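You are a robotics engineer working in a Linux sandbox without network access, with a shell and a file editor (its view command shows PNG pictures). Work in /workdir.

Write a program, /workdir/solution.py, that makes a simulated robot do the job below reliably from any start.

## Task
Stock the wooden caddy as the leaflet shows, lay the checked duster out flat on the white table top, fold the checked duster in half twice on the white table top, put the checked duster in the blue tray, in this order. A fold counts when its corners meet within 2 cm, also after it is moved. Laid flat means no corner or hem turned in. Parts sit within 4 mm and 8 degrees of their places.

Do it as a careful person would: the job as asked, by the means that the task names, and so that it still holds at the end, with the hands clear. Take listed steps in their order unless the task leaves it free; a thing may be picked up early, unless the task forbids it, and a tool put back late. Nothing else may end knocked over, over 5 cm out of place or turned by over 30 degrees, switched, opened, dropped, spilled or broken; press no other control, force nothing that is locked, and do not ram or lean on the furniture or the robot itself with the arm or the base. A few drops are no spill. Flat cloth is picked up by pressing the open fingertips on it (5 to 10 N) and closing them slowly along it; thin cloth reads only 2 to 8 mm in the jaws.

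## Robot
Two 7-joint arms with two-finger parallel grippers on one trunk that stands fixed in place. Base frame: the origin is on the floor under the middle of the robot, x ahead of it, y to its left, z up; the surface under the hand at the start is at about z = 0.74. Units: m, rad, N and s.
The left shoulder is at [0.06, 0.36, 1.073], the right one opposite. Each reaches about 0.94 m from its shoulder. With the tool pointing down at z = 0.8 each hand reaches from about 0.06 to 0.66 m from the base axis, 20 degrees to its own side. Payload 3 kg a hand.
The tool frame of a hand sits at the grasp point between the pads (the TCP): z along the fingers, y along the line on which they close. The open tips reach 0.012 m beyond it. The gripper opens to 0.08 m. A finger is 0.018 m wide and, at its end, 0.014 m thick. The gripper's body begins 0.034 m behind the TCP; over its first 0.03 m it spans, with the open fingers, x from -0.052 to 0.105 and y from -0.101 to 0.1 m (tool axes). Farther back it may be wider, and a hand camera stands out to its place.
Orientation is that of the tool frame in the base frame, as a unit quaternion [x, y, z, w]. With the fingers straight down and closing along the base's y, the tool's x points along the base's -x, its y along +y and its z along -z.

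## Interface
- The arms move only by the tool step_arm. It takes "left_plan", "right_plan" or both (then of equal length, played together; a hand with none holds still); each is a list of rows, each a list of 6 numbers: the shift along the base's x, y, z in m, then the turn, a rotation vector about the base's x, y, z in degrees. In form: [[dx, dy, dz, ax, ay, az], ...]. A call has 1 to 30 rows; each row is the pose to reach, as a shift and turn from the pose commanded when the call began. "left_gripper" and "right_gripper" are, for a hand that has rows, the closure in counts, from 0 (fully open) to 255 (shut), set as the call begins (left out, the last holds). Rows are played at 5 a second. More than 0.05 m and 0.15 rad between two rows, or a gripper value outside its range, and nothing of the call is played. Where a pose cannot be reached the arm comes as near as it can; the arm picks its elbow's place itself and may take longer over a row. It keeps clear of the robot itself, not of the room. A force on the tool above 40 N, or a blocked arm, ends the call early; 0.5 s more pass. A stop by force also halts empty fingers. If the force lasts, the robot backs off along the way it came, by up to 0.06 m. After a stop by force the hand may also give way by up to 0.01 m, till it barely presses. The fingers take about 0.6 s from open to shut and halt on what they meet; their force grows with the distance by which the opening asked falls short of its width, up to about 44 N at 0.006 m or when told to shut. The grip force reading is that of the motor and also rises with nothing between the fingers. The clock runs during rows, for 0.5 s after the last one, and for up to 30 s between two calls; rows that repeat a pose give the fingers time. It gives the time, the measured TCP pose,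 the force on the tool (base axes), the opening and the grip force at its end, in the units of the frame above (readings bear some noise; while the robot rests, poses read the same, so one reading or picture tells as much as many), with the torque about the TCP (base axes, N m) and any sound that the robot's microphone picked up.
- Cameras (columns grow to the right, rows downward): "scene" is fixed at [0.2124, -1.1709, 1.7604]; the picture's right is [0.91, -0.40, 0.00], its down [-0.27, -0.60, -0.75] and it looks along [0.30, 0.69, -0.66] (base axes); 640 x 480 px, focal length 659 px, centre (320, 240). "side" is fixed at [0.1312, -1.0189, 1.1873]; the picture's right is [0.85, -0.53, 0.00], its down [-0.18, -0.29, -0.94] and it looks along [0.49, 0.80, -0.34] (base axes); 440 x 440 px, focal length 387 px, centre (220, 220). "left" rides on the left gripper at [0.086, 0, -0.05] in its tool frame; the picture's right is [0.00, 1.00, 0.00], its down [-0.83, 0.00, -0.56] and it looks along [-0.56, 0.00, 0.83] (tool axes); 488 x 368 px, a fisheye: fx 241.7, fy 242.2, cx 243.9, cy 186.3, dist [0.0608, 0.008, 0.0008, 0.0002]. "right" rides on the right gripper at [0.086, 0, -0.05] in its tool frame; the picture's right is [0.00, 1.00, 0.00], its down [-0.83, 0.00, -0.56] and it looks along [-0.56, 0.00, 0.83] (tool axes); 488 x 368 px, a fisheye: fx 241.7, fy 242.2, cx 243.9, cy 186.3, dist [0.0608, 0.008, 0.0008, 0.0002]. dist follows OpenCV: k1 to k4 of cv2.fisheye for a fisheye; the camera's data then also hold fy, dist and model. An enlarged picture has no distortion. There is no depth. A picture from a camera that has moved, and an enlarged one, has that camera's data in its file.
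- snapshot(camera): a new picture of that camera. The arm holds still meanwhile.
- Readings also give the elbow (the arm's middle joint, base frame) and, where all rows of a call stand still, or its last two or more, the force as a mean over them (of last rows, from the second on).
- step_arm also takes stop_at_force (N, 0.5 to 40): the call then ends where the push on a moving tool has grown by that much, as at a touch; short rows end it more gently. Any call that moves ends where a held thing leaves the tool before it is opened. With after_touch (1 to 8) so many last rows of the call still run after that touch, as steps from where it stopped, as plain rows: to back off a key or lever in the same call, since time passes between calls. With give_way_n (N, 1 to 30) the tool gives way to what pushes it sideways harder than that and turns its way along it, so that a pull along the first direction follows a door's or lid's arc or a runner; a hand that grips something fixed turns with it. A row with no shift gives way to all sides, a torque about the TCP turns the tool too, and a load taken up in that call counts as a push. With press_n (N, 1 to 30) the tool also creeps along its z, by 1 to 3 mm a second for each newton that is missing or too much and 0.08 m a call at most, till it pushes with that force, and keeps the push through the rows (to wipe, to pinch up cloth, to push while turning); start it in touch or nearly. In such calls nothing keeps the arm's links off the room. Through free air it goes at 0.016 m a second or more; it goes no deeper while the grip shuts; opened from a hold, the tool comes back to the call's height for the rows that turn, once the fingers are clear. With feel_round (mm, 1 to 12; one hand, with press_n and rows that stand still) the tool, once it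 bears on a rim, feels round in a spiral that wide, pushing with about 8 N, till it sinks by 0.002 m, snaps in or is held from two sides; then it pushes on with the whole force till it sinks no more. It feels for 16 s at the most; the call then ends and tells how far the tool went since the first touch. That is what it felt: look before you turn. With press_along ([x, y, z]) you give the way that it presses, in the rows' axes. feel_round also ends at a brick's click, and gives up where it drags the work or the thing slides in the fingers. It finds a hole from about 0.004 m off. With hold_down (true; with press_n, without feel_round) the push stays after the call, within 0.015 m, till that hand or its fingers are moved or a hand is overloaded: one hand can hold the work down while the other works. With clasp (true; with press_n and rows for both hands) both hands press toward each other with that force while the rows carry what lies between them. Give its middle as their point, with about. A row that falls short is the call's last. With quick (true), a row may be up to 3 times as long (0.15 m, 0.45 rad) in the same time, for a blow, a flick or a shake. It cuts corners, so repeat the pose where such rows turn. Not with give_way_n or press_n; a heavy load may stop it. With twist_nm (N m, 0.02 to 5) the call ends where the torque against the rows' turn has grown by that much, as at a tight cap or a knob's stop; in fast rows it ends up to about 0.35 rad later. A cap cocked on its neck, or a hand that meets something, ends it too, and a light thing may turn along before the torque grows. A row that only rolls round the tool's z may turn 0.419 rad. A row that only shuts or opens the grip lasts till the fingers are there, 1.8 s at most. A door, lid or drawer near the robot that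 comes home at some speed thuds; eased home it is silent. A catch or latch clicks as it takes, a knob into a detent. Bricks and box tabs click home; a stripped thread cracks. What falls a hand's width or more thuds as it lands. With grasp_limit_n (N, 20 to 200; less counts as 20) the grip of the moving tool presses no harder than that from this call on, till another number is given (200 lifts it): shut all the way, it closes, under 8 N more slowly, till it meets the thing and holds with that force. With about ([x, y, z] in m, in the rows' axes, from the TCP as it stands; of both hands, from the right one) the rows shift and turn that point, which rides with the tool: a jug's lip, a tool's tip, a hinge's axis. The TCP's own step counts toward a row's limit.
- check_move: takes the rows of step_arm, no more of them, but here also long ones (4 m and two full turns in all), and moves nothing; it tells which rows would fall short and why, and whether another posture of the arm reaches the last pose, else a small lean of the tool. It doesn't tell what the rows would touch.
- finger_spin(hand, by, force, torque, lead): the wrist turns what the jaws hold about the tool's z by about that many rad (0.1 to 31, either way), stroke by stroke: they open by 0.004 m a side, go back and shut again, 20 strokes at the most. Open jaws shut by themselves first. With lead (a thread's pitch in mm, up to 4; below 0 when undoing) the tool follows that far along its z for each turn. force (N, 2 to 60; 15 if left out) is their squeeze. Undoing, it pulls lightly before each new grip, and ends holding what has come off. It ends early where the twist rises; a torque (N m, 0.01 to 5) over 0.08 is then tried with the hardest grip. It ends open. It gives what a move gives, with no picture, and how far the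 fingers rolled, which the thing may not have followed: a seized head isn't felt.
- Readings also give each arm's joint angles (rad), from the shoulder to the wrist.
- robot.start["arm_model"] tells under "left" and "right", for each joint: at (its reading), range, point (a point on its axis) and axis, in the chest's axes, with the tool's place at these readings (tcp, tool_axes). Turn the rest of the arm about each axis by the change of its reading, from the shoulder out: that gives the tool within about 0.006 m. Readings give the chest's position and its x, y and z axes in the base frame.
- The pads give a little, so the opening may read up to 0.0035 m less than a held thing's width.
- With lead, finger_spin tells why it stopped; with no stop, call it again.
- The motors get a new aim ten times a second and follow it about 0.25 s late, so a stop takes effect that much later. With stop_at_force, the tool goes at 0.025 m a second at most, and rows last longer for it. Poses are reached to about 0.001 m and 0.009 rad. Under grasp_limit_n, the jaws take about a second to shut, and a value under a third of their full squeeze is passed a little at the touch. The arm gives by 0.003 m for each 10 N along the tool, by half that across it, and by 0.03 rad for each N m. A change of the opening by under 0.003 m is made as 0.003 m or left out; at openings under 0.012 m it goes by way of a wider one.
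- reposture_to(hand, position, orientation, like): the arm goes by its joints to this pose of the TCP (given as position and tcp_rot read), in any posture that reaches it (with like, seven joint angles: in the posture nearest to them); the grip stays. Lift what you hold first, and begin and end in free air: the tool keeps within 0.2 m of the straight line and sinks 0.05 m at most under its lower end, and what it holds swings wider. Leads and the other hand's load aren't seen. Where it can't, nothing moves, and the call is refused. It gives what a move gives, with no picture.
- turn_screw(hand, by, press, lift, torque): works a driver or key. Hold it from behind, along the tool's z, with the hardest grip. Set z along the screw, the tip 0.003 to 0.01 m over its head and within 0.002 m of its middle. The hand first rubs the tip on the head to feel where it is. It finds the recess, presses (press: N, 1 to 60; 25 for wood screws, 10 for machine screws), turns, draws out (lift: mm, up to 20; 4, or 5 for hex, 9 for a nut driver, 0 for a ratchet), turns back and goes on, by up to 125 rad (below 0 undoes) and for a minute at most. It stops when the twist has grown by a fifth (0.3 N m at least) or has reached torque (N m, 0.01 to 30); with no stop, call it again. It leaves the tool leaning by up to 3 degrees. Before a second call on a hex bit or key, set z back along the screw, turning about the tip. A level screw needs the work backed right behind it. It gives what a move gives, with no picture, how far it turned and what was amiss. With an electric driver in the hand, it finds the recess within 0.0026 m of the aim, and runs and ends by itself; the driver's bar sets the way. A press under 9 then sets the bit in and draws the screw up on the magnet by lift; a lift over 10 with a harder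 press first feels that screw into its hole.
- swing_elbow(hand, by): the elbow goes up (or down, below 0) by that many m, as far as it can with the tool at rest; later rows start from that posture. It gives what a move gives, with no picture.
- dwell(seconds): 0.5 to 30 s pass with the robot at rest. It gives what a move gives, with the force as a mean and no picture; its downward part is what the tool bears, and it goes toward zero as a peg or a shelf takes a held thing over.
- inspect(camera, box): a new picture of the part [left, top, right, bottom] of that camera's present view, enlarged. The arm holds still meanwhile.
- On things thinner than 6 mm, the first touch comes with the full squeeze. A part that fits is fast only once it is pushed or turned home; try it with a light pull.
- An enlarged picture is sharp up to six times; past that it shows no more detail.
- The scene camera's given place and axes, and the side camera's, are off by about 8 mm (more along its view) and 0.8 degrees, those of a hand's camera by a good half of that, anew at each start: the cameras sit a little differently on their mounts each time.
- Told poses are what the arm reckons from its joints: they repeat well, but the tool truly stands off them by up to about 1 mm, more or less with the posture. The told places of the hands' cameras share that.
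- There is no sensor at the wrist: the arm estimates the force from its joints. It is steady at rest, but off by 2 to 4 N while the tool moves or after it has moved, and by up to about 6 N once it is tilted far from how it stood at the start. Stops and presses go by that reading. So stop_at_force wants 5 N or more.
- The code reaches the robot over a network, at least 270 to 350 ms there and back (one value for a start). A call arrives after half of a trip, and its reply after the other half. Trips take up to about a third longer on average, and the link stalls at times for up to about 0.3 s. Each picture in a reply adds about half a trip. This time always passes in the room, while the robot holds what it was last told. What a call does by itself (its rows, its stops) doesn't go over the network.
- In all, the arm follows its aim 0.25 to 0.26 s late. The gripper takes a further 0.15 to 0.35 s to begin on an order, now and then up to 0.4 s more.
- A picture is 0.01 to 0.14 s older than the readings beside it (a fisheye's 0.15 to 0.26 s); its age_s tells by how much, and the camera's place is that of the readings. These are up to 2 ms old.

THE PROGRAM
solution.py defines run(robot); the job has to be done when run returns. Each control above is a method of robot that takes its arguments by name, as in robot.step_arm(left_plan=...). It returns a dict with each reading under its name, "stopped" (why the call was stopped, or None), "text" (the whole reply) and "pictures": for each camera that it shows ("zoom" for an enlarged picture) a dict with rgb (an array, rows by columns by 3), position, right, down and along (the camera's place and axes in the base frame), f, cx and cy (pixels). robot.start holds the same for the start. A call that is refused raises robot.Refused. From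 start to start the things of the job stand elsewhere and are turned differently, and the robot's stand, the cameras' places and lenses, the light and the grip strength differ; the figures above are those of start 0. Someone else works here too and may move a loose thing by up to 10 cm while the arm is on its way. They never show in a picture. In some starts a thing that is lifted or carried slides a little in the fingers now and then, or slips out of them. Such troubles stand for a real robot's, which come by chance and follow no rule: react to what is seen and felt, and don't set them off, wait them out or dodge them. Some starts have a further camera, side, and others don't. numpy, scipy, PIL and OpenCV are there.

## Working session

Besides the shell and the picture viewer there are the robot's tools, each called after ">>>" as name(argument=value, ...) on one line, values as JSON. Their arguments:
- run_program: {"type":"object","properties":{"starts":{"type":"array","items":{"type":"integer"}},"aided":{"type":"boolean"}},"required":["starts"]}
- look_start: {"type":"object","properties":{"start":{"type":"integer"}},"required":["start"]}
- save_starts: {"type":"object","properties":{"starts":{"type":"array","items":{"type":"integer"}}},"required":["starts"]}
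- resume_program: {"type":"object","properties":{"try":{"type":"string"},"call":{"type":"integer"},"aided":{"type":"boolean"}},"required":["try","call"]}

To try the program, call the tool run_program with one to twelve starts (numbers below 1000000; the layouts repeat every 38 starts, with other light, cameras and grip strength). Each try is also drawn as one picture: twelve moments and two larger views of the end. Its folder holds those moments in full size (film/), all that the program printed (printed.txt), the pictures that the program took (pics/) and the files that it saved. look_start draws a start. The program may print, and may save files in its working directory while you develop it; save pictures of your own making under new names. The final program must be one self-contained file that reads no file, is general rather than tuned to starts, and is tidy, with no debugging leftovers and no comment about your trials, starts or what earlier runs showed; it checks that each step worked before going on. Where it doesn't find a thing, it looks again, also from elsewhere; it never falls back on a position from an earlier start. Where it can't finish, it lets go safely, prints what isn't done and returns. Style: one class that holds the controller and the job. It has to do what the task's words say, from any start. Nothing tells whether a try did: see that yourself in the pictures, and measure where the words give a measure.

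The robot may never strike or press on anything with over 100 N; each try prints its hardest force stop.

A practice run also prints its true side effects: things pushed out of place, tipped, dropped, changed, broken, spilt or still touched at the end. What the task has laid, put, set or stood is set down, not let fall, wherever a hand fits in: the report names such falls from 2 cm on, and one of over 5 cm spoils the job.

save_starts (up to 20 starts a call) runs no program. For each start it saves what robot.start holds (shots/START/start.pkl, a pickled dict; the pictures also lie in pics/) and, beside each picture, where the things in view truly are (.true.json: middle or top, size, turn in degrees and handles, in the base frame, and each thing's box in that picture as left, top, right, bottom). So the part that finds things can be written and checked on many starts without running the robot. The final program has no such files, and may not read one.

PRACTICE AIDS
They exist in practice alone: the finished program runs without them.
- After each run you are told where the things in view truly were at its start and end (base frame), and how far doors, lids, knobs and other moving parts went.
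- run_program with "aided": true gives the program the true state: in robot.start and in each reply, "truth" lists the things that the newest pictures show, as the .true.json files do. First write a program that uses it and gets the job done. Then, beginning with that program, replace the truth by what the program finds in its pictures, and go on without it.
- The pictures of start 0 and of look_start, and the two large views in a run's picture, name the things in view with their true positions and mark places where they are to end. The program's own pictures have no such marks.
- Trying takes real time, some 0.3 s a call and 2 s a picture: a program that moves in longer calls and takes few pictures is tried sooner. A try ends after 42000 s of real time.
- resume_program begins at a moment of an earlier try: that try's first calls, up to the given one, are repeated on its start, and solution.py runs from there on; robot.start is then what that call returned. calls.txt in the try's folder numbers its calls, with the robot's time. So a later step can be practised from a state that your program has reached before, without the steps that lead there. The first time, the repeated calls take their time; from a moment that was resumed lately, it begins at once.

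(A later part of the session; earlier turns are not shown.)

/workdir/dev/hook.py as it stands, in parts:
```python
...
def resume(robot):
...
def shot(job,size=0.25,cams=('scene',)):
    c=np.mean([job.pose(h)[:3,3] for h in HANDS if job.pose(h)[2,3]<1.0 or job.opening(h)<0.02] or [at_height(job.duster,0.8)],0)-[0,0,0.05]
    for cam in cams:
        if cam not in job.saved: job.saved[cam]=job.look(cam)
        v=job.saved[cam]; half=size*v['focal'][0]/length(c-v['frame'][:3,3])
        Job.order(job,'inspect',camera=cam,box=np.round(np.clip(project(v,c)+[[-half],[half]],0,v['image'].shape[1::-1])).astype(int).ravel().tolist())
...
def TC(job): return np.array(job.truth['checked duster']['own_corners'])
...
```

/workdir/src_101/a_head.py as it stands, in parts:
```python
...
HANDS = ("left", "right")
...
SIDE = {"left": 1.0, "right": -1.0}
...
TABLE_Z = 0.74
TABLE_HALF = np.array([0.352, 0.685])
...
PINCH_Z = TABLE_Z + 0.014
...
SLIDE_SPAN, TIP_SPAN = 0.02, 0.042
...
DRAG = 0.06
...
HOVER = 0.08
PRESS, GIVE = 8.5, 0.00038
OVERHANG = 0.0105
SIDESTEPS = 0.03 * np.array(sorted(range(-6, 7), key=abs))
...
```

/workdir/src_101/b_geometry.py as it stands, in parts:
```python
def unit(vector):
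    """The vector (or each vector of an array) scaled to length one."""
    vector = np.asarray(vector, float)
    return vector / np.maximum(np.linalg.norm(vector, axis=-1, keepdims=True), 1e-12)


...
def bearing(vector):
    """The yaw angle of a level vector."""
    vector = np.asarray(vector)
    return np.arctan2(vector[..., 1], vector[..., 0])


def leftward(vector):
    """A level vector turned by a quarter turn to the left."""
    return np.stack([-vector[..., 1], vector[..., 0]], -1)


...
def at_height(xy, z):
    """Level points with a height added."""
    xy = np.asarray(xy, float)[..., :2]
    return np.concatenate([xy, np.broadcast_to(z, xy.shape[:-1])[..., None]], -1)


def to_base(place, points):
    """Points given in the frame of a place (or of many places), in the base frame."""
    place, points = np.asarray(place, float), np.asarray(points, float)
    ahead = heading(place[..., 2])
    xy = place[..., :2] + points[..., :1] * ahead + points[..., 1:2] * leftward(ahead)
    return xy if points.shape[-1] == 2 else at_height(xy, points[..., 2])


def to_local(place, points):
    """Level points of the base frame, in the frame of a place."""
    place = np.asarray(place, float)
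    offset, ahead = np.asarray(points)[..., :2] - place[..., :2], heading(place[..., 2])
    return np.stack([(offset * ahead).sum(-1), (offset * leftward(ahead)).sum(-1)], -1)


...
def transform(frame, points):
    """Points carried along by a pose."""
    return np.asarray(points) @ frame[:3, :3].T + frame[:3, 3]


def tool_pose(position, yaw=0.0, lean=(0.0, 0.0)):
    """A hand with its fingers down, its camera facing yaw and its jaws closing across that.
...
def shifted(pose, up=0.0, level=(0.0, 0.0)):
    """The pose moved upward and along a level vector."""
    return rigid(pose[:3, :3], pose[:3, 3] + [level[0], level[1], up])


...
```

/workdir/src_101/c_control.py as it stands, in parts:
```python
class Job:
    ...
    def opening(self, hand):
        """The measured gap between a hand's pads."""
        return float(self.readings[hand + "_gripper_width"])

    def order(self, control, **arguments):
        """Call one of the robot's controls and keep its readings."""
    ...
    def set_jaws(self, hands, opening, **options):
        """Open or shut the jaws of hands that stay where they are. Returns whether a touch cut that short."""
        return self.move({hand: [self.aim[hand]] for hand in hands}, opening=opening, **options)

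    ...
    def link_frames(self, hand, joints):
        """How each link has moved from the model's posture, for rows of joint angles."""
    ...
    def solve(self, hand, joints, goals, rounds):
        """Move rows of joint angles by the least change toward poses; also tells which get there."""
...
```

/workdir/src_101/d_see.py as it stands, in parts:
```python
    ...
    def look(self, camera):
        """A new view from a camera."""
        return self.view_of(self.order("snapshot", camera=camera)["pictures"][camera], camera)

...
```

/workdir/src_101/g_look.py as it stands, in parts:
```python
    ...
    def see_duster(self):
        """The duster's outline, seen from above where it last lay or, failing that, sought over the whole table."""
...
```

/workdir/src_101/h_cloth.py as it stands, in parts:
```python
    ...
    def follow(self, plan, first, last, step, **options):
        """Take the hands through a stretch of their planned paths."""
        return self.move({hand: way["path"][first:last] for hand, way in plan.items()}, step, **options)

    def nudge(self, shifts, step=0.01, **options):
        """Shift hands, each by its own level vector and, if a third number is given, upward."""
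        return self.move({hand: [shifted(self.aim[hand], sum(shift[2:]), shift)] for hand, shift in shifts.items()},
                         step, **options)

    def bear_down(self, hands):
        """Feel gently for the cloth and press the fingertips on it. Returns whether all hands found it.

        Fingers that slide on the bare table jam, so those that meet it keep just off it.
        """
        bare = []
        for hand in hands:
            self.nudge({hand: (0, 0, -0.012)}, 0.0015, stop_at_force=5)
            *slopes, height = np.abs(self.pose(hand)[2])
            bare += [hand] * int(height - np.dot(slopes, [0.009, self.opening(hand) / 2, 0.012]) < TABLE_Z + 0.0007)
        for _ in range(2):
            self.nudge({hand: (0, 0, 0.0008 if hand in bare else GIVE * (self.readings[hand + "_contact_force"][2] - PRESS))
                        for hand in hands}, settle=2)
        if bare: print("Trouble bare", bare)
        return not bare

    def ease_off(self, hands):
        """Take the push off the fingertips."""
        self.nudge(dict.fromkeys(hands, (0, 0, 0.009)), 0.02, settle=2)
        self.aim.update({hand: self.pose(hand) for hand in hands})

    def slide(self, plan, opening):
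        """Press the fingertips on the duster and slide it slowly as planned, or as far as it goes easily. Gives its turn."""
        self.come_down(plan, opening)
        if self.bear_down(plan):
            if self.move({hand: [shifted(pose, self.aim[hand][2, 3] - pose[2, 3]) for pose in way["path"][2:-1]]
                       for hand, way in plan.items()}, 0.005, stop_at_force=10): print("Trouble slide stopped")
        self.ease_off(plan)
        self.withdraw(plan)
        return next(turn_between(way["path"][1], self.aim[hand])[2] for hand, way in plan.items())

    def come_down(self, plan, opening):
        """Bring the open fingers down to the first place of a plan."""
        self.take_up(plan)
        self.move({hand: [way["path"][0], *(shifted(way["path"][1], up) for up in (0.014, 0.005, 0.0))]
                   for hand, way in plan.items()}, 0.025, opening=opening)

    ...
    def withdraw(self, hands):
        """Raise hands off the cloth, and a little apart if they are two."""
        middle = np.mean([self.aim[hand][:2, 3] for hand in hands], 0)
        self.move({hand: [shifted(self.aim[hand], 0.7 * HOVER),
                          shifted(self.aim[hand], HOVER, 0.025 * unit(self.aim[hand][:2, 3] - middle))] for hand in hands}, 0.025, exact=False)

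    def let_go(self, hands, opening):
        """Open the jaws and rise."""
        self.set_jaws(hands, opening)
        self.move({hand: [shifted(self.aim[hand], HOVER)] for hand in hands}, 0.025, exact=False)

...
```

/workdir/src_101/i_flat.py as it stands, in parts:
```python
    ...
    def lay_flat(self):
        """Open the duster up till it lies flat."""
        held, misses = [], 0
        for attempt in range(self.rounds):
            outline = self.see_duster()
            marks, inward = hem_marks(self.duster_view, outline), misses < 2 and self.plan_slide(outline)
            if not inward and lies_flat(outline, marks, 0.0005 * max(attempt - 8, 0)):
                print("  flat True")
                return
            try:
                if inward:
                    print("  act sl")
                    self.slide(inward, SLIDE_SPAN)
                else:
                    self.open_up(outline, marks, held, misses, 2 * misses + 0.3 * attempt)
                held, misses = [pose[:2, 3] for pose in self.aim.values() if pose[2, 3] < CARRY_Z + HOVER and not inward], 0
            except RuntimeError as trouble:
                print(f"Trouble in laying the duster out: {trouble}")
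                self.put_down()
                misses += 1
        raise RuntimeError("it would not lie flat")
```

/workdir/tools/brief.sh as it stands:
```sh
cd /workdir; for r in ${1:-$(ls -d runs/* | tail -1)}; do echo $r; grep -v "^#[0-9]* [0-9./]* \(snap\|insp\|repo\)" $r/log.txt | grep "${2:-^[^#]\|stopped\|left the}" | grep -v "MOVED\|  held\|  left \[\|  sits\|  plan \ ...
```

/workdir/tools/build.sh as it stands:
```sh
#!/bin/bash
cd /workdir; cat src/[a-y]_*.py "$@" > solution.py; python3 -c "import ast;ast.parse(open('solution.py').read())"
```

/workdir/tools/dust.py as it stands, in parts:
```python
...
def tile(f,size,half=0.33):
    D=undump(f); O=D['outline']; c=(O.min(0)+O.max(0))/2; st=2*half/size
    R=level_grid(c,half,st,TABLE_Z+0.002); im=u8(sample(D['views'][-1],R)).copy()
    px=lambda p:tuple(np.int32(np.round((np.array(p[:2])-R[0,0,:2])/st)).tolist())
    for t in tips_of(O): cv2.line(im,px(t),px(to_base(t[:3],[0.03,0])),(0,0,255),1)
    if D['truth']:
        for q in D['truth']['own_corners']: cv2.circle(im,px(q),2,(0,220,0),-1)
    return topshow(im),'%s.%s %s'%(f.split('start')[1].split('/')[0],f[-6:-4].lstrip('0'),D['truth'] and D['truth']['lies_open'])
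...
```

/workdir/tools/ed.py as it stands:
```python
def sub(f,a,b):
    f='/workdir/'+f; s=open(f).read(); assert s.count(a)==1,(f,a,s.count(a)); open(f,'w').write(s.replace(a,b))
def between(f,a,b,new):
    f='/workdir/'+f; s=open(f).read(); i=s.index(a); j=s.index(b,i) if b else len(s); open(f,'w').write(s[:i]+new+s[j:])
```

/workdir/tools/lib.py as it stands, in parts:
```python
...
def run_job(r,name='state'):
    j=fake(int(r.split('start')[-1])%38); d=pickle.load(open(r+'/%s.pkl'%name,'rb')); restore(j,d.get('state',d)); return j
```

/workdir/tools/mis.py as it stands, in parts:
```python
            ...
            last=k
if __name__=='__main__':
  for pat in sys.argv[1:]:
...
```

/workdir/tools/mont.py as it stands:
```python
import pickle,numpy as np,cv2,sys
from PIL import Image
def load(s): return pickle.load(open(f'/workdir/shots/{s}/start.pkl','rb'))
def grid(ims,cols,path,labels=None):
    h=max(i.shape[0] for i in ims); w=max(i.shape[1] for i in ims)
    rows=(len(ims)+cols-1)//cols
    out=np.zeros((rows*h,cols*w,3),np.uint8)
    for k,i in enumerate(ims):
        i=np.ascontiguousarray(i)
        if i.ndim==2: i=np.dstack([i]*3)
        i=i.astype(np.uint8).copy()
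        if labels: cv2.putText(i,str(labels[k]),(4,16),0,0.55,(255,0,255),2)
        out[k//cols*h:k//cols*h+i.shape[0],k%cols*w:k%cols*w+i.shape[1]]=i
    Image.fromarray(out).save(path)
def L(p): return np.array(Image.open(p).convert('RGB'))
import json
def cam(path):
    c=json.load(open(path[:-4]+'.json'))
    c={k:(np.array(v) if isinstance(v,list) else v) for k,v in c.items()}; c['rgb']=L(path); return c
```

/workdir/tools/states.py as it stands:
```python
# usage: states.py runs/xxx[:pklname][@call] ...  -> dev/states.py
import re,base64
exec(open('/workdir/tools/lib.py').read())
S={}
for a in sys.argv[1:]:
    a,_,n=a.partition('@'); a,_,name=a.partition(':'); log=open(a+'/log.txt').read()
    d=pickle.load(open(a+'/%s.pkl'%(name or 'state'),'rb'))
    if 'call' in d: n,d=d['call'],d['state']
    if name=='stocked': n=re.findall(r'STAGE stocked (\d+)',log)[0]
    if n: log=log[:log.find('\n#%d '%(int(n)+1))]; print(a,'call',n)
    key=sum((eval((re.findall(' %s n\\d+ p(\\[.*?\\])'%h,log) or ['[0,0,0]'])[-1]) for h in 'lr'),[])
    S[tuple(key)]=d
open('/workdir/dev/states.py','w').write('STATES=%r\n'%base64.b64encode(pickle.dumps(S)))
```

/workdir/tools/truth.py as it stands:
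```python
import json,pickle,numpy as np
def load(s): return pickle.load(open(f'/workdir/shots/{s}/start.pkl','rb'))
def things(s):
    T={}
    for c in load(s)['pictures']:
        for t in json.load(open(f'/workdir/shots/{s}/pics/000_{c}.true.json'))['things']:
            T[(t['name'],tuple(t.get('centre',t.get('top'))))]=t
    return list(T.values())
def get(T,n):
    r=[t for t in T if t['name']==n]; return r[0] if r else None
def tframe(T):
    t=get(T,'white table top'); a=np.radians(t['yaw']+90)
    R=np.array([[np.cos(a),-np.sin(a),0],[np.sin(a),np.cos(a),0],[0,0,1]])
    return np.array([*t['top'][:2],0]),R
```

```bash
cd /workdir; ls runs | tail -3; grep "^X" runs/10[23]*/log.txt | sed 's/np.float64//g'
```

```text
101_start215
101_start226
103_start208
X right [0.42, -0.22] 0.37 [0. 0.] 0 0.08 [('z', (0.7541), 0.9), [2.6, 2.8, 2.8, 2.8], [14.1, 2.7, 1.2, 2.3], [2.6, 2.3, 8.8, 36.8]] [0.372, 0.368, -0.003, 2.707, -0.014, 0.063, 0.012]
X right [0.42, -0.22] 1.94 [0. 0.] 0 0.08 [('z', (0.754), 3.1), [5.5, 5.1, 5.0, 5.0], ' on the tool passed its limit at 62 N (the reading'] [0.358, 0.367, 0.005, 2.705, -0.028, 0.072, -1.548]
X right [0.42, -0.22] 0.37 [0. 0.] 0 0.0 [('z', (0.7535), 0.4), [3.2, 7.2, 2.8, 2.3], [6.4, 28.6, 9.1, 4.0]] [0.375, 0.368, -0.003, 2.707, -0.005, 0.066, 0.003]
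X right [0.42, -0.22] 0.37 [0.28 0.11] 0 0.08 [('z', (0.7556), 2.0), [2.5, 3.1, 3.1, 3.0], [6.4, 3.7, 4.8, 8.2], [5.1, 14.5, 19.3, 22.5]] [0.382, 0.464, -0.009, 2.822, -0.003, -0.449, 0.007]
X right [0.42, -0.22] 0.37 [-0.28 -0.11] 0 0.08 [('z', (0.7562), -0.4), [1.6, 2.2, 2.2, 2.2], [3.3, 1.5, 23.8, 2.6], [11.3, 8.5, 9.0, 9.0]] [0.349, 0.387, 0.019, 2.524, -0.019, 0.529, 0.014]
X right [0.42, -0.22] 0.37 [-0.56 -0.22] 0 0.08 [('z', (0.7568), 0.2), [2.5, 2.4, 2.4, 2.4], [6.4, 5.9, 6.0, 5.9], [8.6, 8.6, 8.5, 8.4]] [0.374, 0.499, -0.002, 2.299, 0.0, 0.941, 0.002]
X right [0.42, -0.22] 0.37 [0. 0.] 0.7 0.08 [('z', (0.7538), 1.5), [2.7, 3.5, 3.5, 3.4], [3.1, 1.7, 2.1, 1.7], [17.9, 17.6, 23.3, 20.6]] [0.012, 0.394, 0.204, 2.66, -0.707, 0.122, 0.536]
X right [0.42, -0.22] 0.37 [0. 0.] -0.7 0.08 [('z', (0.754), 1.1), [2.5, 3.1, 3.2, 3.2], [3.7, 2.5, 11.6, 4.2], [5.7, 24.7, 6.0, 5.1]] [0.723, 0.391, -0.201, 2.665, 0.675, 0.119, -0.506]
X right [0.42, -0.22] 1.94 [-0.16  0.42] 0 0.08 [('z', (0.7565), 1.2), [2.7, 3.1, 3.0, 3.1], [5.3, 7.1, 6.5, 6.5], [8.2, 9.0, 9.0, 8.9]] [0.005, 0.387, 0.295, 2.583, 0.995, 0.403, -2.618]
X right [0.42, -0.22] 1.94 [ 0.16 -0.42] 0 0.08 [('z', (0.7565), 0.0), [1.9, 1.9, 1.8, 1.8], [7.7, 5.7, 5.7, 5.6], [13.0, 12.9, 4.0, 3.9]] [0.689, 0.384, -0.251, 2.58, -1.007, 0.417, -0.511]
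X right [0.42, -0.22] 0.37 [-0.04  0.11] 0 0.08 [('z', (0.7601), 2.6), [3.1, 3.2, 3.2, 3.1], [6.0, 5.9, 6.0, 6.0], [8.9, 8.9, 8.9, 8.9]] [0.435, 0.353, 0.024, 2.665, 0.71, 0.148, -0.616]
X right [0.42, -0.22] 1.94 [0.11 0.04] 0 0.08 [('z', (0.7601), 0.9), [1.4, 2.9, 2.7, 2.7], [1.4, 1.7, 1.8, 2.7], ' on the tool passed its limit at 48 N (the reading'] [0.389, 0.363, 0.017, 2.759, 0.15, -0.077, -1.686]
X right [0.42, -0.22] 1.94 [-0.11 -0.04] 0 0.08 [('z', (0.7599), 0.4), [2.3, 2.2, 2.2, 2.2], [5.3, 5.0, 5.0, 5.0], [6.9, 7.4, 7.2, 7.4]] [0.463, 0.347, -0.068, 2.649, 0.096, 0.257, -1.641]
```

```bash
cd /workdir/tools && cat > stiff.py <<'E'
from lib import *
import re
j=run_job('../runs/101_start208')
def K(j,hand,q,op,kq):
    arm=j.arms[hand]; fr=j.link_frames(hand,q[None])[0]; T=fr[6]@arm['tool']
    axes=np.einsum('kij,kj->ki',fr[:,:3,:3],arm['axes']); pts=np.einsum('kij,kj->ki',fr[:,:3,:3],arm['points'])+fr[:,:3,3]
    tips=transform(T,[[0,s*(op/2+0.007),0.012] for s in(-1,1)]); tips=tips[tips[:,2]<tips[:,2].min()+0.003]
    J=np.vstack([np.cross(axes,t-pts).T for t in tips]); C=J@np.diag(1/np.array(kq,float))@J.T+np.eye(len(J))*5e-6
    z=np.tile([0,0,1.],len(tips)); Cz=C[2::3,2::3]
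    return z@np.linalg.solve(C,z)/1000, np.linalg.solve(Cz,np.ones(len(tips))).sum()/1000
if __name__=='__main__':
  for l in open('../runs/103_start208/log.txt'):
    if l[0]=='X':
        q=np.array(eval(l[l.rfind('['):])); op=float(re.search(r' (\S+) \[\(',l)[1])
        print(np.round([*K(j,'right',q,op,[4500,4500,3500,3500,2000,2000,2000]),*K(j,'right',q,op,[4500,4500,3500,3500,500,500,500])],1),l[20:l.rfind('[')].replace('np.float64',''))
E
python3 stiff.py
```

```text
[58.6 19.7 57.9 16. ] ] 0.37 [0. 0.] 0 0.08 [('z', (0.7541), 0.9), [2.6, 2.8, 2.8, 2.8], [14.1, 2.7, 1.2, 2.3], [2.6, 2.3, 8.8, 36.8]] 
[59.7 29.  58.1 29. ] ] 1.94 [0. 0.] 0 0.08 [('z', (0.754), 3.1), [5.5, 5.1, 5.0, 5.0], ' on the tool passed its limit at 62 N (the reading'] 
[58.7 19.8 58.  16.1] ] 0.37 [0. 0.] 0 0.0 [('z', (0.7535), 0.4), [3.2, 7.2, 2.8, 2.3], [6.4, 28.6, 9.1, 4.0]] 
[50.6 17.7 43.3 11.1] ] 0.37 [0.28 0.11] 0 0.08 [('z', (0.7556), 2.0), [2.5, 3.1, 3.1, 3.0], [6.4, 3.7, 4.8, 8.2], [5.1, 14.5, 19.3, 22.5]] 
[49.  22.  38.6 21.7] ] 0.37 [-0.28 -0.11] 0 0.08 [('z', (0.7562), -0.4), [1.6, 2.2, 2.2, 2.2], [3.3, 1.5, 23.8, 2.6], [11.3, 8.5, 9.0, 9.0]] 
[36.3 23.3 23.4 21.4] ] 0.37 [-0.56 -0.22] 0 0.08 [('z', (0.7568), 0.2), [2.5, 2.4, 2.4, 2.4], [6.4, 5.9, 6.0, 5.9], [8.6, 8.6, 8.5, 8.4]] 
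[62.6 21.7 62.1 17.9] ] 0.37 [0. 0.] 0.7 0.08 [('z', (0.7538), 1.5), [2.7, 3.5, 3.5, 3.4], [3.1, 1.7, 2.1, 1.7], [17.9, 17.6, 23.3, 20.6]] 
[62.7 21.6 62.2 17.8] ] 0.37 [0. 0.] -0.7 0.08 [('z', (0.754), 1.1), [2.5, 3.1, 3.2, 3.2], [3.7, 2.5, 11.6, 4.2], [5.7, 24.7, 6.0, 5.1]] 
[60.1 30.1 54.1 27.9] ] 1.94 [-0.16  0.42] 0 0.08 [('z', (0.7565), 1.2), [2.7, 3.1, 3.0, 3.1], [5.3, 7.1, 6.5, 6.5], [8.2, 9.0, 9.0, 8.9]] 
[59.1 29.7 53.3 27.5] ] 1.94 [ 0.16 -0.42] 0 0.08 [('z', (0.7565), 0.0), [1.9, 1.9, 1.8, 1.8], [7.7, 5.7, 5.7, 5.6], [13.0, 12.9, 4.0, 3.9]] 
[49.3 18.6 46.  14.4] ] 0.37 [-0.04  0.11] 0 0.08 [('z', (0.7601), 2.6), [3.1, 3.2, 3.2, 3.1], [6.0, 5.9, 6.0, 6.0], [8.9, 8.9, 8.9, 8.9]] 
[56.2 25.5 55.2 22.3] ] 1.94 [0.11 0.04] 0 0.08 [('z', (0.7601), 0.9), [1.4, 2.9, 2.7, 2.7], [1.4, 1.7, 1.8, 2.7], ' on the tool passed its limit at 48 N (the reading'] 
[44.6 14.3 44.  11.4] ] 1.94 [-0.11 -0.04] 0 0.08 [('z', (0.7599), 0.4), [2.3, 2.2, 2.2, 2.2], [5.3, 5.0, 5.0, 5.0], [6.9, 7.4, 7.2, 7.4]] 
```

```bash
cd /workdir && cat > dev/p2.py <<'E'
def mk(job,spots,shift,mode,opening):
    ch={}
    for hand,spot in spots.items():
        o=unit(np.array(spot)-job.arms[hand]['points'][0,:2]); b=bearing(o); t=leftward(o); ch[hand]=[]
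        for yaw,lean in {'v':[(0,0*o)],'w':[(1.57,0*o),(-1.57,0*o)],'t':[(b,.12*t),(b,-.12*t)],'i':[(b+1.57,-.15*o),(b-1.57,-.15*o)],'l':[(b,-.5*o)],'d':[(b,-.25*o+.1*t),(b,-.25*o-.1*t)]}[mode]:
            pose=tool_pose(at_height(spot,PINCH_Z+0.008),yaw,lean); pose=shifted(pose,np.dot(np.abs(pose[2,:3]),[0.009,opening/2+0.007,0.012])-0.012)
            ch[hand].append((0,[shifted(pose,HOVER),pose,shifted(pose,0,shift),shifted(pose,HOVER,shift)]))
    return job.plan(ch,opening,0.0)
def F(job,plan): return [job.readings[h+'_contact_force'][2] for h in plan]
def touch(job,plan,depth,opening):
    job.come_down(plan,opening)
    for h in plan: job.nudge({h:(0,0,-0.012)},0.0015,stop_at_force=5)
    f0=F(job,plan); job.nudge(dict.fromkeys(plan,(0,0,-depth)),settle=2); return [f0,F(job,plan)]
def run(robot):
    job=resume(robot); job.order('snapshot',camera='scene'); k=0
    for mode,depth in (('v',.0008),('v',.0014),('t',.0015),('t',.0025),('i',.002),('l',.002),('d',.002)):
      for way in (1,-1):
        D=TC(job); near=D[np.argsort(D[:,0])[:2],:2]; near=near[np.argsort(-near[:,1])]
        spots={'left':near[0]+[0.05,-0.04],'right':near[1]+[0.05,0.04]}; shift=np.array([0.05*way,0.0])
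        plan=mk(job,spots,shift,mode,0.04)
        if not plan: print('X noplan',mode); continue
        out=[]
        try:
            out+=touch(job,plan,depth,0.04); job.nudge(dict.fromkeys(plan,shift),0.005); out.append(F(job,plan))
        except RuntimeError as e: out.append(str(e)[:90])
        job.ease_off(plan); job.withdraw(plan); job.order('snapshot',camera='scene')
        print('X',mode,depth,way,out,np.round((TC(job)-D)[:,:2]*1000).tolist())
    D=TC(job); c=D.mean(0)[:2]
    for k,(mode,depth) in enumerate((('v',.0005),('v',.001),('w',.001),('v',.0015),('w',.0015),('w',.0005))):
        for hand in HANDS:
            plan=mk(job,{hand:c+[-0.15+0.06*k,SIDE[hand]*0.11]},(0,0),mode,TIP_SPAN)
            if not plan: print('X noplan'); continue
            out=[]
            try:
                out+=touch(job,plan,depth,TIP_SPAN); job.set_jaws(plan,0.0,grasp_limit_n=200); out.append(F(job,plan)); job.ease_off(plan); out.append(job.opening(hand))
            except RuntimeError as e: out.append(str(e)[:90])
            job.let_go(plan,TIP_SPAN); print('X pinch',hand,mode,depth,out)
E
tools/build.sh dev/hook.py dev/states.py dev/p2.py
```

```text
(no output)
```

>>> resume_program(try="101_start208", call=413, aided=true)

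```text
start 208: the program ran to its end; ended at 1269 s after 178 calls; force stops 0; side effects: none; picture: runs/104_start208/film.png
truly, at the start (base frame, m): wooden caddy middle [0.582, 0.304, 0.78], turned 89.0 degrees; white sleeving spool middle [0.368, 0.628, 0.762], turned -47.0 degrees; red sleeving spool middle [0.334, 0.444, 0.762], turned -61.0 degrees; yellow sleeving spool middle [0.372, 0.305, 0.762], turned -100.0 degrees; green sleeving spool middle [0.465, 0.138, 0.762], turned -118.0 degrees; blue terminal pot middle [0.375, 0.108, 0.764], turned 85.0 degrees; red terminal pot middle [0.437, 0.559, 0.764], turned 45.0 degrees; yellow terminal pot middle [0.535, 0.51, 0.764], turned -145.0 degrees; amber tape roll middle [0.338, 0.54, 0.749], turned -116.0 degrees; amber tape roll middle [0.446, 0.431, 0.749], turned 103.0 degrees; amber tape roll middle [0.562, 0.613, 0.749], turned -94.0 degrees; checked duster middle [0.598, 0.062, 0.766], its own corners [[0.503, 0.1, 0.747], [0.591, 0.065, 0.741], [0.72, 0.07, 0.741], [0.574, -0.033, 0.742]], 19% lying open; white table top top [0.669, 0.032, 0.74], turned -86.0 degrees; tray top [0.629, -0.36, 0.744], turned -100.0 degrees; caddy leaflet middle [0.829, 0.429, 0.873], turned -92.0 degrees; blue tray middle [0.629, -0.36, 0.757], turned -100.0 degrees
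truly, at the end (base frame, m): wooden caddy middle [0.584, 0.302, 0.78], turned 88.0 degrees; white sleeving spool middle [0.546, 0.21, 0.78], turned -78.0 degrees; red sleeving spool middle [0.549, 0.272, 0.78], turned -72.0 degrees; yellow sleeving spool middle [0.551, 0.334, 0.78], turned -71.0 degrees; green sleeving spool middle [0.552, 0.395, 0.78], turned -79.0 degrees; blue terminal pot middle [0.608, 0.208, 0.77], turned 115.0 degrees; red terminal pot middle [0.611, 0.264, 0.77], turned 4.0 degrees; yellow terminal pot middle [0.613, 0.32, 0.77], turned 64.0 degrees; amber tape roll middle [0.618, 0.39, 0.786], turned -155.0 degrees; amber tape roll middle [0.619, 0.39, 0.767], turned 94.0 degrees; amber tape roll middle [0.619, 0.389, 0.805], turned -115.0 degrees; checked duster middle [0.546, -0.12, 0.743], its own corners [[0.727, -0.291, 0.741], [0.754, 0.002, 0.744], [0.357, 0.052, 0.741], [0.349, -0.263, 0.741]], 93% lying open; white table top top [0.669, 0.032, 0.74], turned -86.0 degrees; tray top [0.559, -0.517, 0.744], turned -86.0 degrees; blue tray middle [0.559, -0.517, 0.757], turned -86.0 degrees
```

```bash
cd /workdir; grep "^X" runs/104*/log.txt | sed 's/np.float64//g'
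```

```text
X noplan v
X noplan v
X noplan v
X noplan v
X t 0.0015 1 [[0.6, 0.1], [2.5, 2.4], [3.3, 7.9]] [[5.0, 2.0], [0.0, 0.0], [49.0, 2.0], [49.0, 1.0]]
X t 0.0015 -1 [[1.8, 1.4], [4.0, 8.8], [4.5, 4.6]] [[-6.0, 2.0], [-7.0, 3.0], [-51.0, -3.0], [-51.0, 0.0]]
X t 0.0025 1 [[1.8, 1.2], [5.2, 7.2], [4.8, 6.6]] [[0.0, 0.0], [0.0, 0.0], [48.0, 2.0], [51.0, 0.0]]
X t 0.0025 -1 [[0.6, 1.2], [4.0, 5.6], [3.4, 6.6]] [[0.0, 0.0], [0.0, 0.0], [-47.0, -2.0], [-51.0, 0.0]]
X i 0.002 1 [[1.4, 1.4], [4.4, 4.5], [5.8, 4.7]] [[0.0, 0.0], [0.0, 0.0], [49.0, 1.0], [51.0, -2.0]]
X i 0.002 -1 [[2.1, -0.1], [4.9, 3.3], [4.2, 3.4]] [[-34.0, -24.0], [-10.0, -22.0], [-49.0, -1.0], [-49.0, 3.0]]
X noplan l
X noplan l
X noplan d
X noplan d
X pinch left v 0.0005 [[2.9], [3.7], [3.7], 0.0023]
X pinch right v 0.0005 [[1.2], [2.6], [3.4], 0.0023]
X pinch left v 0.001 [[0.8], [2.4], [2.4], 0.0023]
X pinch right v 0.001 [[0.4], [2.4], [1.9], 0.0023]
X pinch left w 0.001 [[2.1], [3.8], [4.1], 0.0023]
X pinch right w 0.001 [[0.3], [2.2], [2.8], 0.0023]
X pinch left v 0.0015 [[2.8], [5.8], [2.9], 0.0018]
X pinch right v 0.0015 [[0.9], [4.4], [3.9], 0.0023]
X pinch left w 0.0015 [[2.8], [5.2], [5.4], 0.0023]
X pinch right w 0.0015 [[0.3], [3.7], [4.0], 0.0021]
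X pinch left w 0.0005 [[2.0], [3.8], [4.3], 0.0023]
X pinch right w 0.0005 [[1.1], [0.9], [2.4], 0.0025]
```

```bash
cd /workdir && python3 - <<'E'
exec(open('tools/ed.py').read())
between('src/h_cloth.py','    def bear_down','    def ease_off','''    def bear_down(self, hands):
        """Feel gently for the cloth and press the fingertips on it. Returns whether all hands found it.

        Fingers chatter where they press hard on thin cloth, and jam on the bare table, so they keep just off that.
        """
        shifts = {}
        for hand in hands:
            self.nudge({hand: (0, 0, -0.012)}, 0.0015, stop_at_force=5)
            *slopes, height = np.abs(self.pose(hand)[2])
            thickness = height - np.dot(slopes, [0.009, self.opening(hand) / 2, 0.012]) - TABLE_Z
            shifts[hand] = (0, 0, 0.0008 if thickness < 0.0007 else -min(0.0008 + 0.35 * thickness, 0.003))
        self.nudge(shifts, settle=2)
        if max(shifts.values())[2] > 0: print("Trouble bare")
        return all(up < 0 for _, _, up in shifts.values())

''')
sub('src/h_cloth.py','0.005, stop_at_force=10)','0.005, stop_at_force=25)')
sub('src/a_head.py','PRESS, GIVE = 8.5, 0.00038\n','')
E
cat tools/ed.py; grep -n "def bear_down" -A20 src/h_cloth.py | tail -8; cat tools/hist.py; for s in 193 210 213 190 215; do echo == $s; grep "DUSTER\|STAGE\|act \|flat True\|Trouble" runs/101_start$s/log.txt | sed 's/  DUSTER \([0-9]*\) .* \([0-9.]*\)$/|\1:\2/; s/  act \([A-Za-z0-9.]*\).*/\1/; s/Trouble in laying the duster out//; s/Trouble slide stopped/!/; s/(the readings.*//; s/stopped in row.*limit at//' | tr '\n' ' '; echo; done
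```

```text
def sub(f,a,b):
    f='/workdir/'+f; s=open(f).read(); assert s.count(a)==1,(f,a,s.count(a)); open(f,'w').write(s.replace(a,b))
def between(f,a,b,new):
    f='/workdir/'+f; s=open(f).read(); i=s.index(a); j=s.index(b,i) if b else len(s); open(f,'w').write(s[:i]+new+s[j:])
70-        return all(up < 0 for _, _, up in shifts.values())
71-
72-    def ease_off(self, hands):
73-        """Take the push off the fingertips."""
74-        self.nudge(dict.fromkeys(hands, (0, 0, 0.009)), 0.02, settle=2)
75-        self.aim.update({hand: self.pose(hand) for hand in hands})
76-
77-    def slide(self, plan, opening):
import sys,re
for r in sys.argv[1:]:
    out=''; lays={}
    for l in open(r+'/log.txt'):
        if l.startswith('  DUSTER'): out+=' | %s:%d'%(l.split()[1],100*float(l.split()[-1]))
        elif l.startswith('  taut'): out+='/%s'%l.split()[1][2:4]
        elif l.startswith('  lay'): lays[re.search(r'\[.*\]',l)[0]]=l.split()[-3][:2]
        elif l.startswith('  flat True'): out+='F'
        elif l.startswith('  act'): m=re.search(r'\[.*\]',l); out+=' '+l.split()[1]+(lays.get(m[0],'?') if m else '')
        elif l.startswith('Trouble'): out+=' !'+('reach' if 'reach' in l else 'fing' if 'fingers' in l else 'force' if 'force' in l else l.split()[-1])
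        elif l.startswith('  crumpled'): out+=' cr'
        elif l.startswith('Traceback'): out+=' CRASH'
        elif l.startswith('  FOLD'): out+=' ['+l.split('| e')[-1].strip()+']'
        elif l.startswith('STAGE stowed') or l.startswith('STAGE home'): out+=' %s %.0f'%(l.split()[1],1000*float(l.split()[2]))
    print(r[5:],out)
== 193
STAGE stocked 193 |1:0.15 tr |2:0.32 H0.9 |3:0.46 H1.2 |4:0.64 H1.6 |5:0.64 H1.5 |6:0.61 H1.2 |7:0.86 W2.4 |8:0.74 sl |9:0.9 W2.6 |10:0.86 sl |11:0.97 W3.2 |12:0.74 sl |13:0.9 W3.2 |14:0.77 sl |15:0.91 W3.3 |16:0.77 sl |17:0.91 W3.0 |18:0.77 sl |19:0.91 W3.4 |20:0.77 sl |21:0.91 W2.6 |22:0.77 sl |23:0.91 W3.0 |24:0.77 sl |25:0.91 W3.4 |26:0.77 sl |27:0.91 W2.9 |28:0.77 
== 210
STAGE stocked 180 |1:0.19 tr |2:0.32 H1.0 :  76 N  |3:0.32 H1.1 Trouble bare ['right'] |4:0.52 H1.3 |5:0.8 W2.7 |6:0.84 sl |7:0.97 W4.0 |8:0.83 sl ! |9:0.83 sl ! |10:0.83 sl |11:0.99 W3.3 |12:0.81 sl |13:0.91 W2.3 |14:0.78 sl |15:0.95 W4.4 |16:0.61 sl ! |17:0.61 sl |18:0.93 sl |19:0.93 W2.6 |20:0.84 sl |21:0.97 W4.5 |22:0.82 sl |23:0.97 W4.1 |24:0.85 sl |25:0.98 W4.0 : it is not in the fingers |26:0.96 W4.9 |27:0.77 sl |28:0.98 W3.9 |29:0.88 sl |30:0.99 W4.7 
== 213
STAGE stocked 189 |1:0.17 H1.1 |2:0.46 H1.2 |3:0.92 W3.1 |4:0.71 sl ! |5:0.71 sl :  60 N  |6:0.71 sl :  60 N  |7:0.7 H3.4 :  60 N  |8:0.69 H2.9 :  52 N  |9:0.68 H2.4 :  66 N  |10:0.68 H3.7 |11:0.91 W3.1 :  59 N  |12:0.91 W2.9 |13:0.69 sl ! |14:0.69 sl ! |15:0.69 sl ! |16:0.69 sl ! |17:0.69 sl ! |18:0.69 sl ! |19:0.69 sl ! |20:0.69 sl ! |21:0.69 sl ! |22:0.69 sl ! |23:0.69 sl ! |24:0.69 sl ! |25:0.69 sl :  41 N  |26:0.69 sl ! |27:0.69 sl ! |28:0.69 sl ! |29:0.68 sl ! |30:0.68 sl 
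== 190
STAGE stocked 189 |1:0.17 tr |2:0.25 H1.1 |3:0.49 H1.0 |4:0.52 H2.6 |5:0.72 W1.6 |6:0.76 sl |7:0.96 W4.1 |8:0.77 sl |9:1.0 W3.6 |10:0.83 sl |11:1.0   flat True STAGE flat |12:1.0 |13:0.99 |14:1.0 |15:0.51 |16:0.51 |17:0.26 |18:0.26 |19:0.26 |20:0.26 Trouble with the duster: its corners are not where they belong |21:0.26 tr |22:0.21 tr |23:0.25 tr |24:0.24 tr |25:0.33 H0.8 |26:0.32 H2.0 |27:0.41 
== 215
STAGE stock FAILED the amber tape roll: no hand can get at it |1:0.14 tr |2:0.39 H1.0 |3:0.68 H2.9 |4:0.9 W3.0 |5:0.83 sl |6:1.0   flat True STAGE flat |7:1.0 |8:0.95 Trouble with the duster: its corners are not where they belong |9:0.95 H3.1 |10:0.95 W3.1 |11:0.72 sl |12:0.89 W3.0 |13:0.72 sl |14:0.88 W3.0 |15:0.72 sl |16:0.88 W3.1 |17:0.72 sl ! |18:0.72 sl ! |19:0.72 sl |20:0.88 W3.3 |21:0.72 sl |22:0.89 W3.0 |23:0.73 sl |24:0.87 W3.1 |25:0.73 sl ! |26:0.88 sl |27:0.87 W3.4 |28:0.73 sl ! |29:0.73 sl ! |30:0.73 sl |31:0.89 W3.2 |32:0.72 sl ! |33:0.72 sl |34:0.89 W2.9 |35:0.72 
```

```bash
cd /workdir/tools && cat seq.py; python3 seq.py 5 300 101_start193 10 11 12 13 14 101_start215 7 8 10 11 12 101_start210 7 11 15 21 25; grep -A3 "DUSTER 1[0-5] " ../runs/101_start193/log.txt | cut -c1-170 | grep -v "^#"
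```

```text
# seq.py cols size run k... : top views at one scale, with the pinches that followed
exec(open('/workdir/tools/lib.py').read())
import re,os
cols,size=int(sys.argv[1]),int(sys.argv[2]); ims=[]; R=float(os.environ.get('R',0.28))
for a in sys.argv[3:]:
    if not a.isdigit(): r='/workdir/runs/'+a; log=open(r+'/log.txt').read(); continue
    d=undump(r+'/dust%02d.pkl'%int(a)); O=d['outline']; c=(O.min(0)+O.max(0))/2; st=2*R/size
    im=topshow(sample(d['views'][-1],level_grid(c,R,st,TABLE_Z+0.003))*1.2); n=len(im)
    px=lambda p:tuple(np.int32(np.round((n-1)/2-(np.array(p)[1::-1]-c[::-1])/st)).tolist())
    if d['truth']:
        for k,p in enumerate(d['truth']['own_corners']): cv2.circle(im,px(p),3,(0,255,0) if k%2 else (0,160,255),-1)
    seg=log.split('  DUSTER %d '%int(a))[1].split('  DUSTER')[0]
    for l in [l for l in seg.split('\n') if 'press_n' in l][:1]:
        for p in re.findall(r' p(\[.*?\])',l): cv2.circle(im,px(eval(p)),6,(0,0,255),2)
    cv2.putText(im,r.split('start')[1]+'.'+a+' '+' '.join(re.findall(r'taut (\S+)',seg)+re.findall(r'  act (\S+)',seg)),(2,14),0,0.5,(255,0,255),2); ims.append(cv2.resize(im,(size,size)))
montage(ims,cols,'/workdir/view/a.png')
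  DUSTER 10 [[0.8, 0.036], [0.811, -0.276], [0.455, -0.294], [0.438, 0.017]] adj [312. 361. 311. 367.] 0.749 0.86
  act sl
--
  DUSTER 11 [[0.87, 0.045], [0.894, -0.265], [0.498, -0.298], [0.474, 0.016]] adj [311. 397. 315. 397.] 0.756 0.97
  lies [-12.   5.  -9.   9.  13.   5.] [-0.92 -0.96  0.9   0.62]
  holds 2.98W 2.70W 3.22W 3.50W 2.89W 2.80W 2.58W 1.62 0.30 1.24 1.13 0.63 1.14
  lay 2.54 left right [ 0.4413 -0.1745 -3.0808] out inf 2.3
--
  DUSTER 12 [[0.679, -0.373], [0.465, -0.375], [0.439, 0.021], [0.648, 0.041]] adj [223. 397. 219. 415.] 0.756 0.74
  act sl
--
  DUSTER 13 [[0.779, -0.368], [0.522, -0.376], [0.497, 0.028], [0.753, 0.048]] adj [257. 405. 257. 417.] 0.756 0.9
  lies [ -2. -22.  15. -20.   7.   6.] [ 1.05  0.86 -0.07 -1.  ]
  holds 1.45 1.39 3.17W 1.37 0.54 1.07 1.53 0.35 1.48
  lay 0.55 left right [ 0.4413 -0.1745 -3.0808] out inf 0.1
--
  DUSTER 14 [[0.681, -0.37], [0.46, -0.376], [0.44, 0.028], [0.655, 0.045]] adj [230. 404. 225. 416.] 0.752 0.77
  act sl
--
  DUSTER 15 [[0.778, -0.365], [0.519, -0.377], [0.492, 0.031], [0.749, 0.051]] adj [259. 409. 258. 417.] 0.756 0.91
  lies [ -1. -21.  16. -20.   5.   5.] [ 1.06  0.86 -0.05 -1.  ]
  holds 1.62 1.86W 3.32W 1.16 0.80 1.43 1.31 0.19 1.51
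  lay 0.55 left right [ 0.4413 -0.1745 -3.0808] out inf 0.1
```

View /workdir/view/a.png

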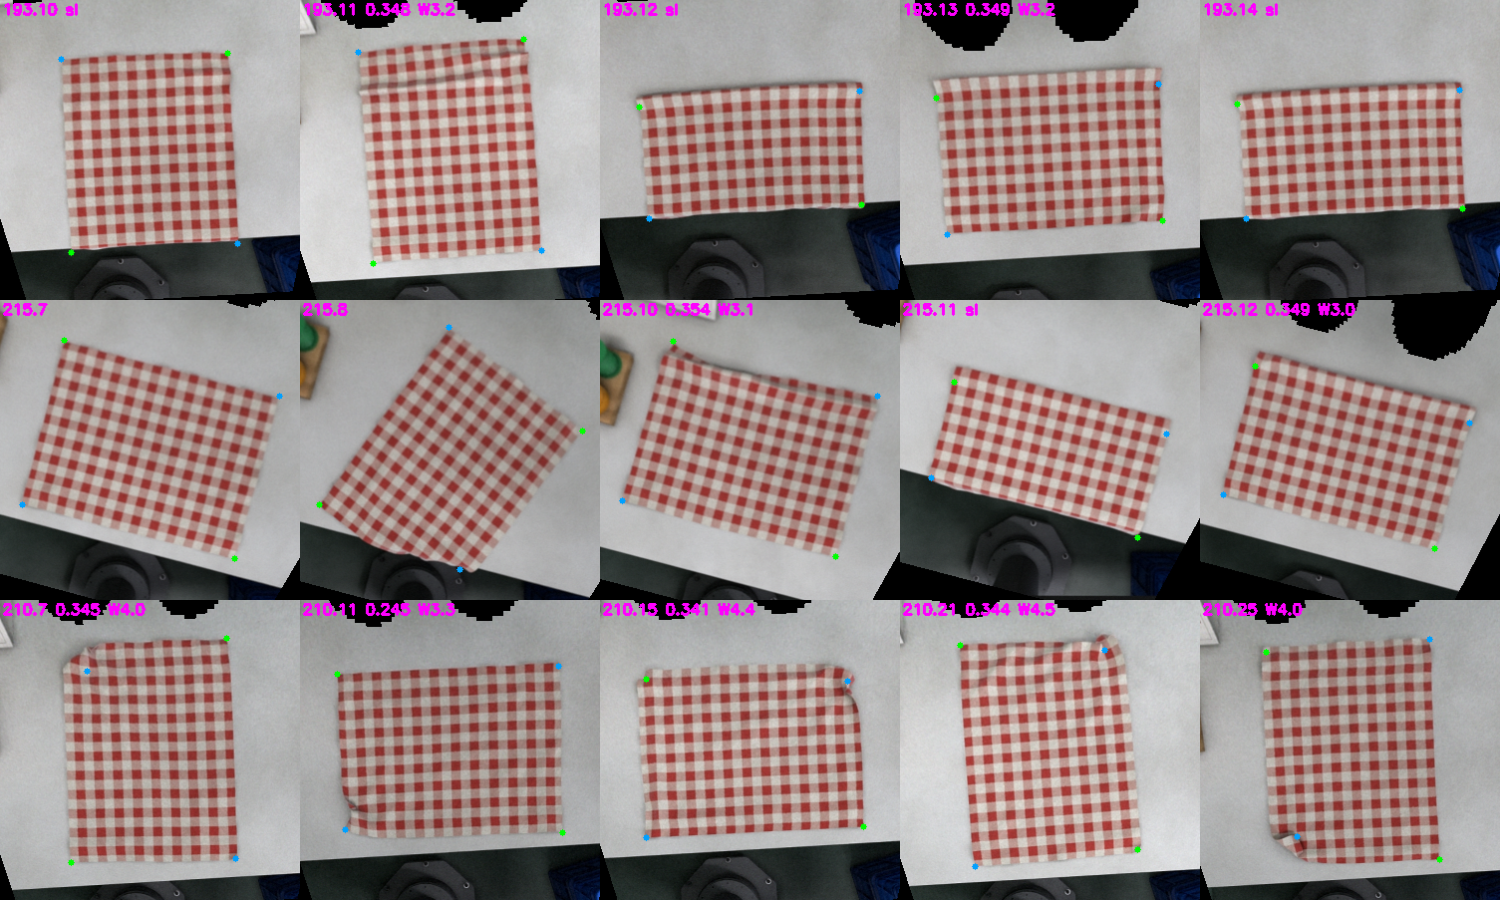

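```bash
cd /workdir && python3 tools/states.py runs/101_start193:dust13 && cat > dev/p3.py <<'E'
def run(robot):
    job=resume(robot); follow=job.follow
    def fine(plan,first,last,step,**o):
        n=len(plan['left']['path']); last=last%n
        for k in range(first,last):
            follow(plan,k,k+1,step,**(o if k==last-1 else {}))
            F=np.array([*to_base(job.table,[-TABLE_HALF[0],0]),job.table[2]]); D=TC(job)
            if k in(5,6,7): shot(job,0.25,('scene','side') if 'side' in job.cams else ('scene',))
            print('X',k,np.round(np.r_[to_local(F,job.pose('left')[:3,3])[0],job.pose('left')[2,3]-TABLE_Z]*1000),np.round(np.c_[to_local(F,D)[:,0],D[:,2]-TABLE_Z]*1000).astype(int).tolist())
    job.cams=['scene']
    with suppress(RuntimeError): job.look('side'); job.cams.append('side')
    old=job.lay_track
    def new(hold,end,hang,kind,heights):
        rows=old(hold,end,hang,kind,heights); rows[2:4,3]+=0.025; rows[3,:3]=to_base(end,[-hang-DRAG-0.04,0,end[2]]); return rows
    for k in range(3):
        job.follow=fine if k<1 else follow; job.lay_track=new if k else old; job.rounds=2
        try: job.lay_flat(); print('X flat'); break
        except RuntimeError as e: print('X',e)
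    job.see_duster()
E
tools/build.sh dev/hook.py dev/states.py dev/p3.py
```

```text
runs/101_start193 call 440
```

>>> resume_program(try="101_start193", call=440, aided=true)

```text
start 193: the program ran to its end; ended at 1284 s after 131 calls; force stops 0; side effects: none; picture: runs/105_start193/film.png
truly, at the start (base frame, m): wooden caddy middle [0.77, 0.295, 0.78], turned -77.0 degrees; white sleeving spool middle [0.597, 0.316, 0.762], turned 39.0 degrees; red sleeving spool middle [0.595, 0.246, 0.762], turned -169.0 degrees; yellow sleeving spool middle [0.52, 0.25, 0.762], turned -145.0 degrees; green sleeving spool middle [0.514, 0.089, 0.762], turned 141.0 degrees; blue terminal pot middle [0.473, 0.459, 0.764], turned -149.0 degrees; red terminal pot middle [0.566, 0.536, 0.764], turned -137.0 degrees; yellow terminal pot middle [0.776, 0.52, 0.764], turned -85.0 degrees; amber tape roll middle [0.511, 0.367, 0.749], turned 25.0 degrees; amber tape roll middle [0.706, 0.097, 0.749], turned -170.0 degrees; amber tape roll middle [0.599, 0.428, 0.749], turned -87.0 degrees; checked duster middle [0.78, -0.117, 0.768], its own corners [[0.665, -0.076, 0.752], [0.767, -0.114, 0.741], [0.893, -0.146, 0.741], [0.738, -0.144, 0.782]], 15% lying open; white table top top [0.8, -0.071, 0.74], turned -86.0 degrees; tray top [0.686, -0.467, 0.744], turned -56.0 degrees; blue tray middle [0.686, -0.467, 0.757], turned -56.0 degrees
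truly, at the end (base frame, m): wooden caddy middle [0.773, 0.292, 0.78], turned -78.0 degrees; white sleeving spool middle [0.789, 0.389, 0.78], turned 47.0 degrees; red sleeving spool middle [0.802, 0.329, 0.78], turned -159.0 degrees; yellow sleeving spool middle [0.815, 0.269, 0.78], turned -76.0 degrees; green sleeving spool middle [0.827, 0.21, 0.78], turned 160.0 degrees; blue terminal pot middle [0.726, 0.376, 0.77], turned 111.0 degrees; red terminal pot middle [0.737, 0.322, 0.77], turned 112.0 degrees; yellow terminal pot middle [0.75, 0.268, 0.77], turned -126.0 degrees; amber tape roll middle [0.762, 0.198, 0.786], turned 35.0 degrees; amber tape roll middle [0.761, 0.198, 0.767], turned -160.0 degrees; amber tape roll middle [0.762, 0.198, 0.805], turned -107.0 degrees; checked duster middle [0.661, -0.161, 0.742], its own corners [[0.778, -0.362, 0.741], [0.519, -0.373, 0.741], [0.494, 0.035, 0.743], [0.75, 0.053, 0.741]], 90% lying open; white table top top [0.8, -0.071, 0.74], turned -86.0 degrees; tray top [0.685, -0.619, 0.744], turned -86.0 degrees
```

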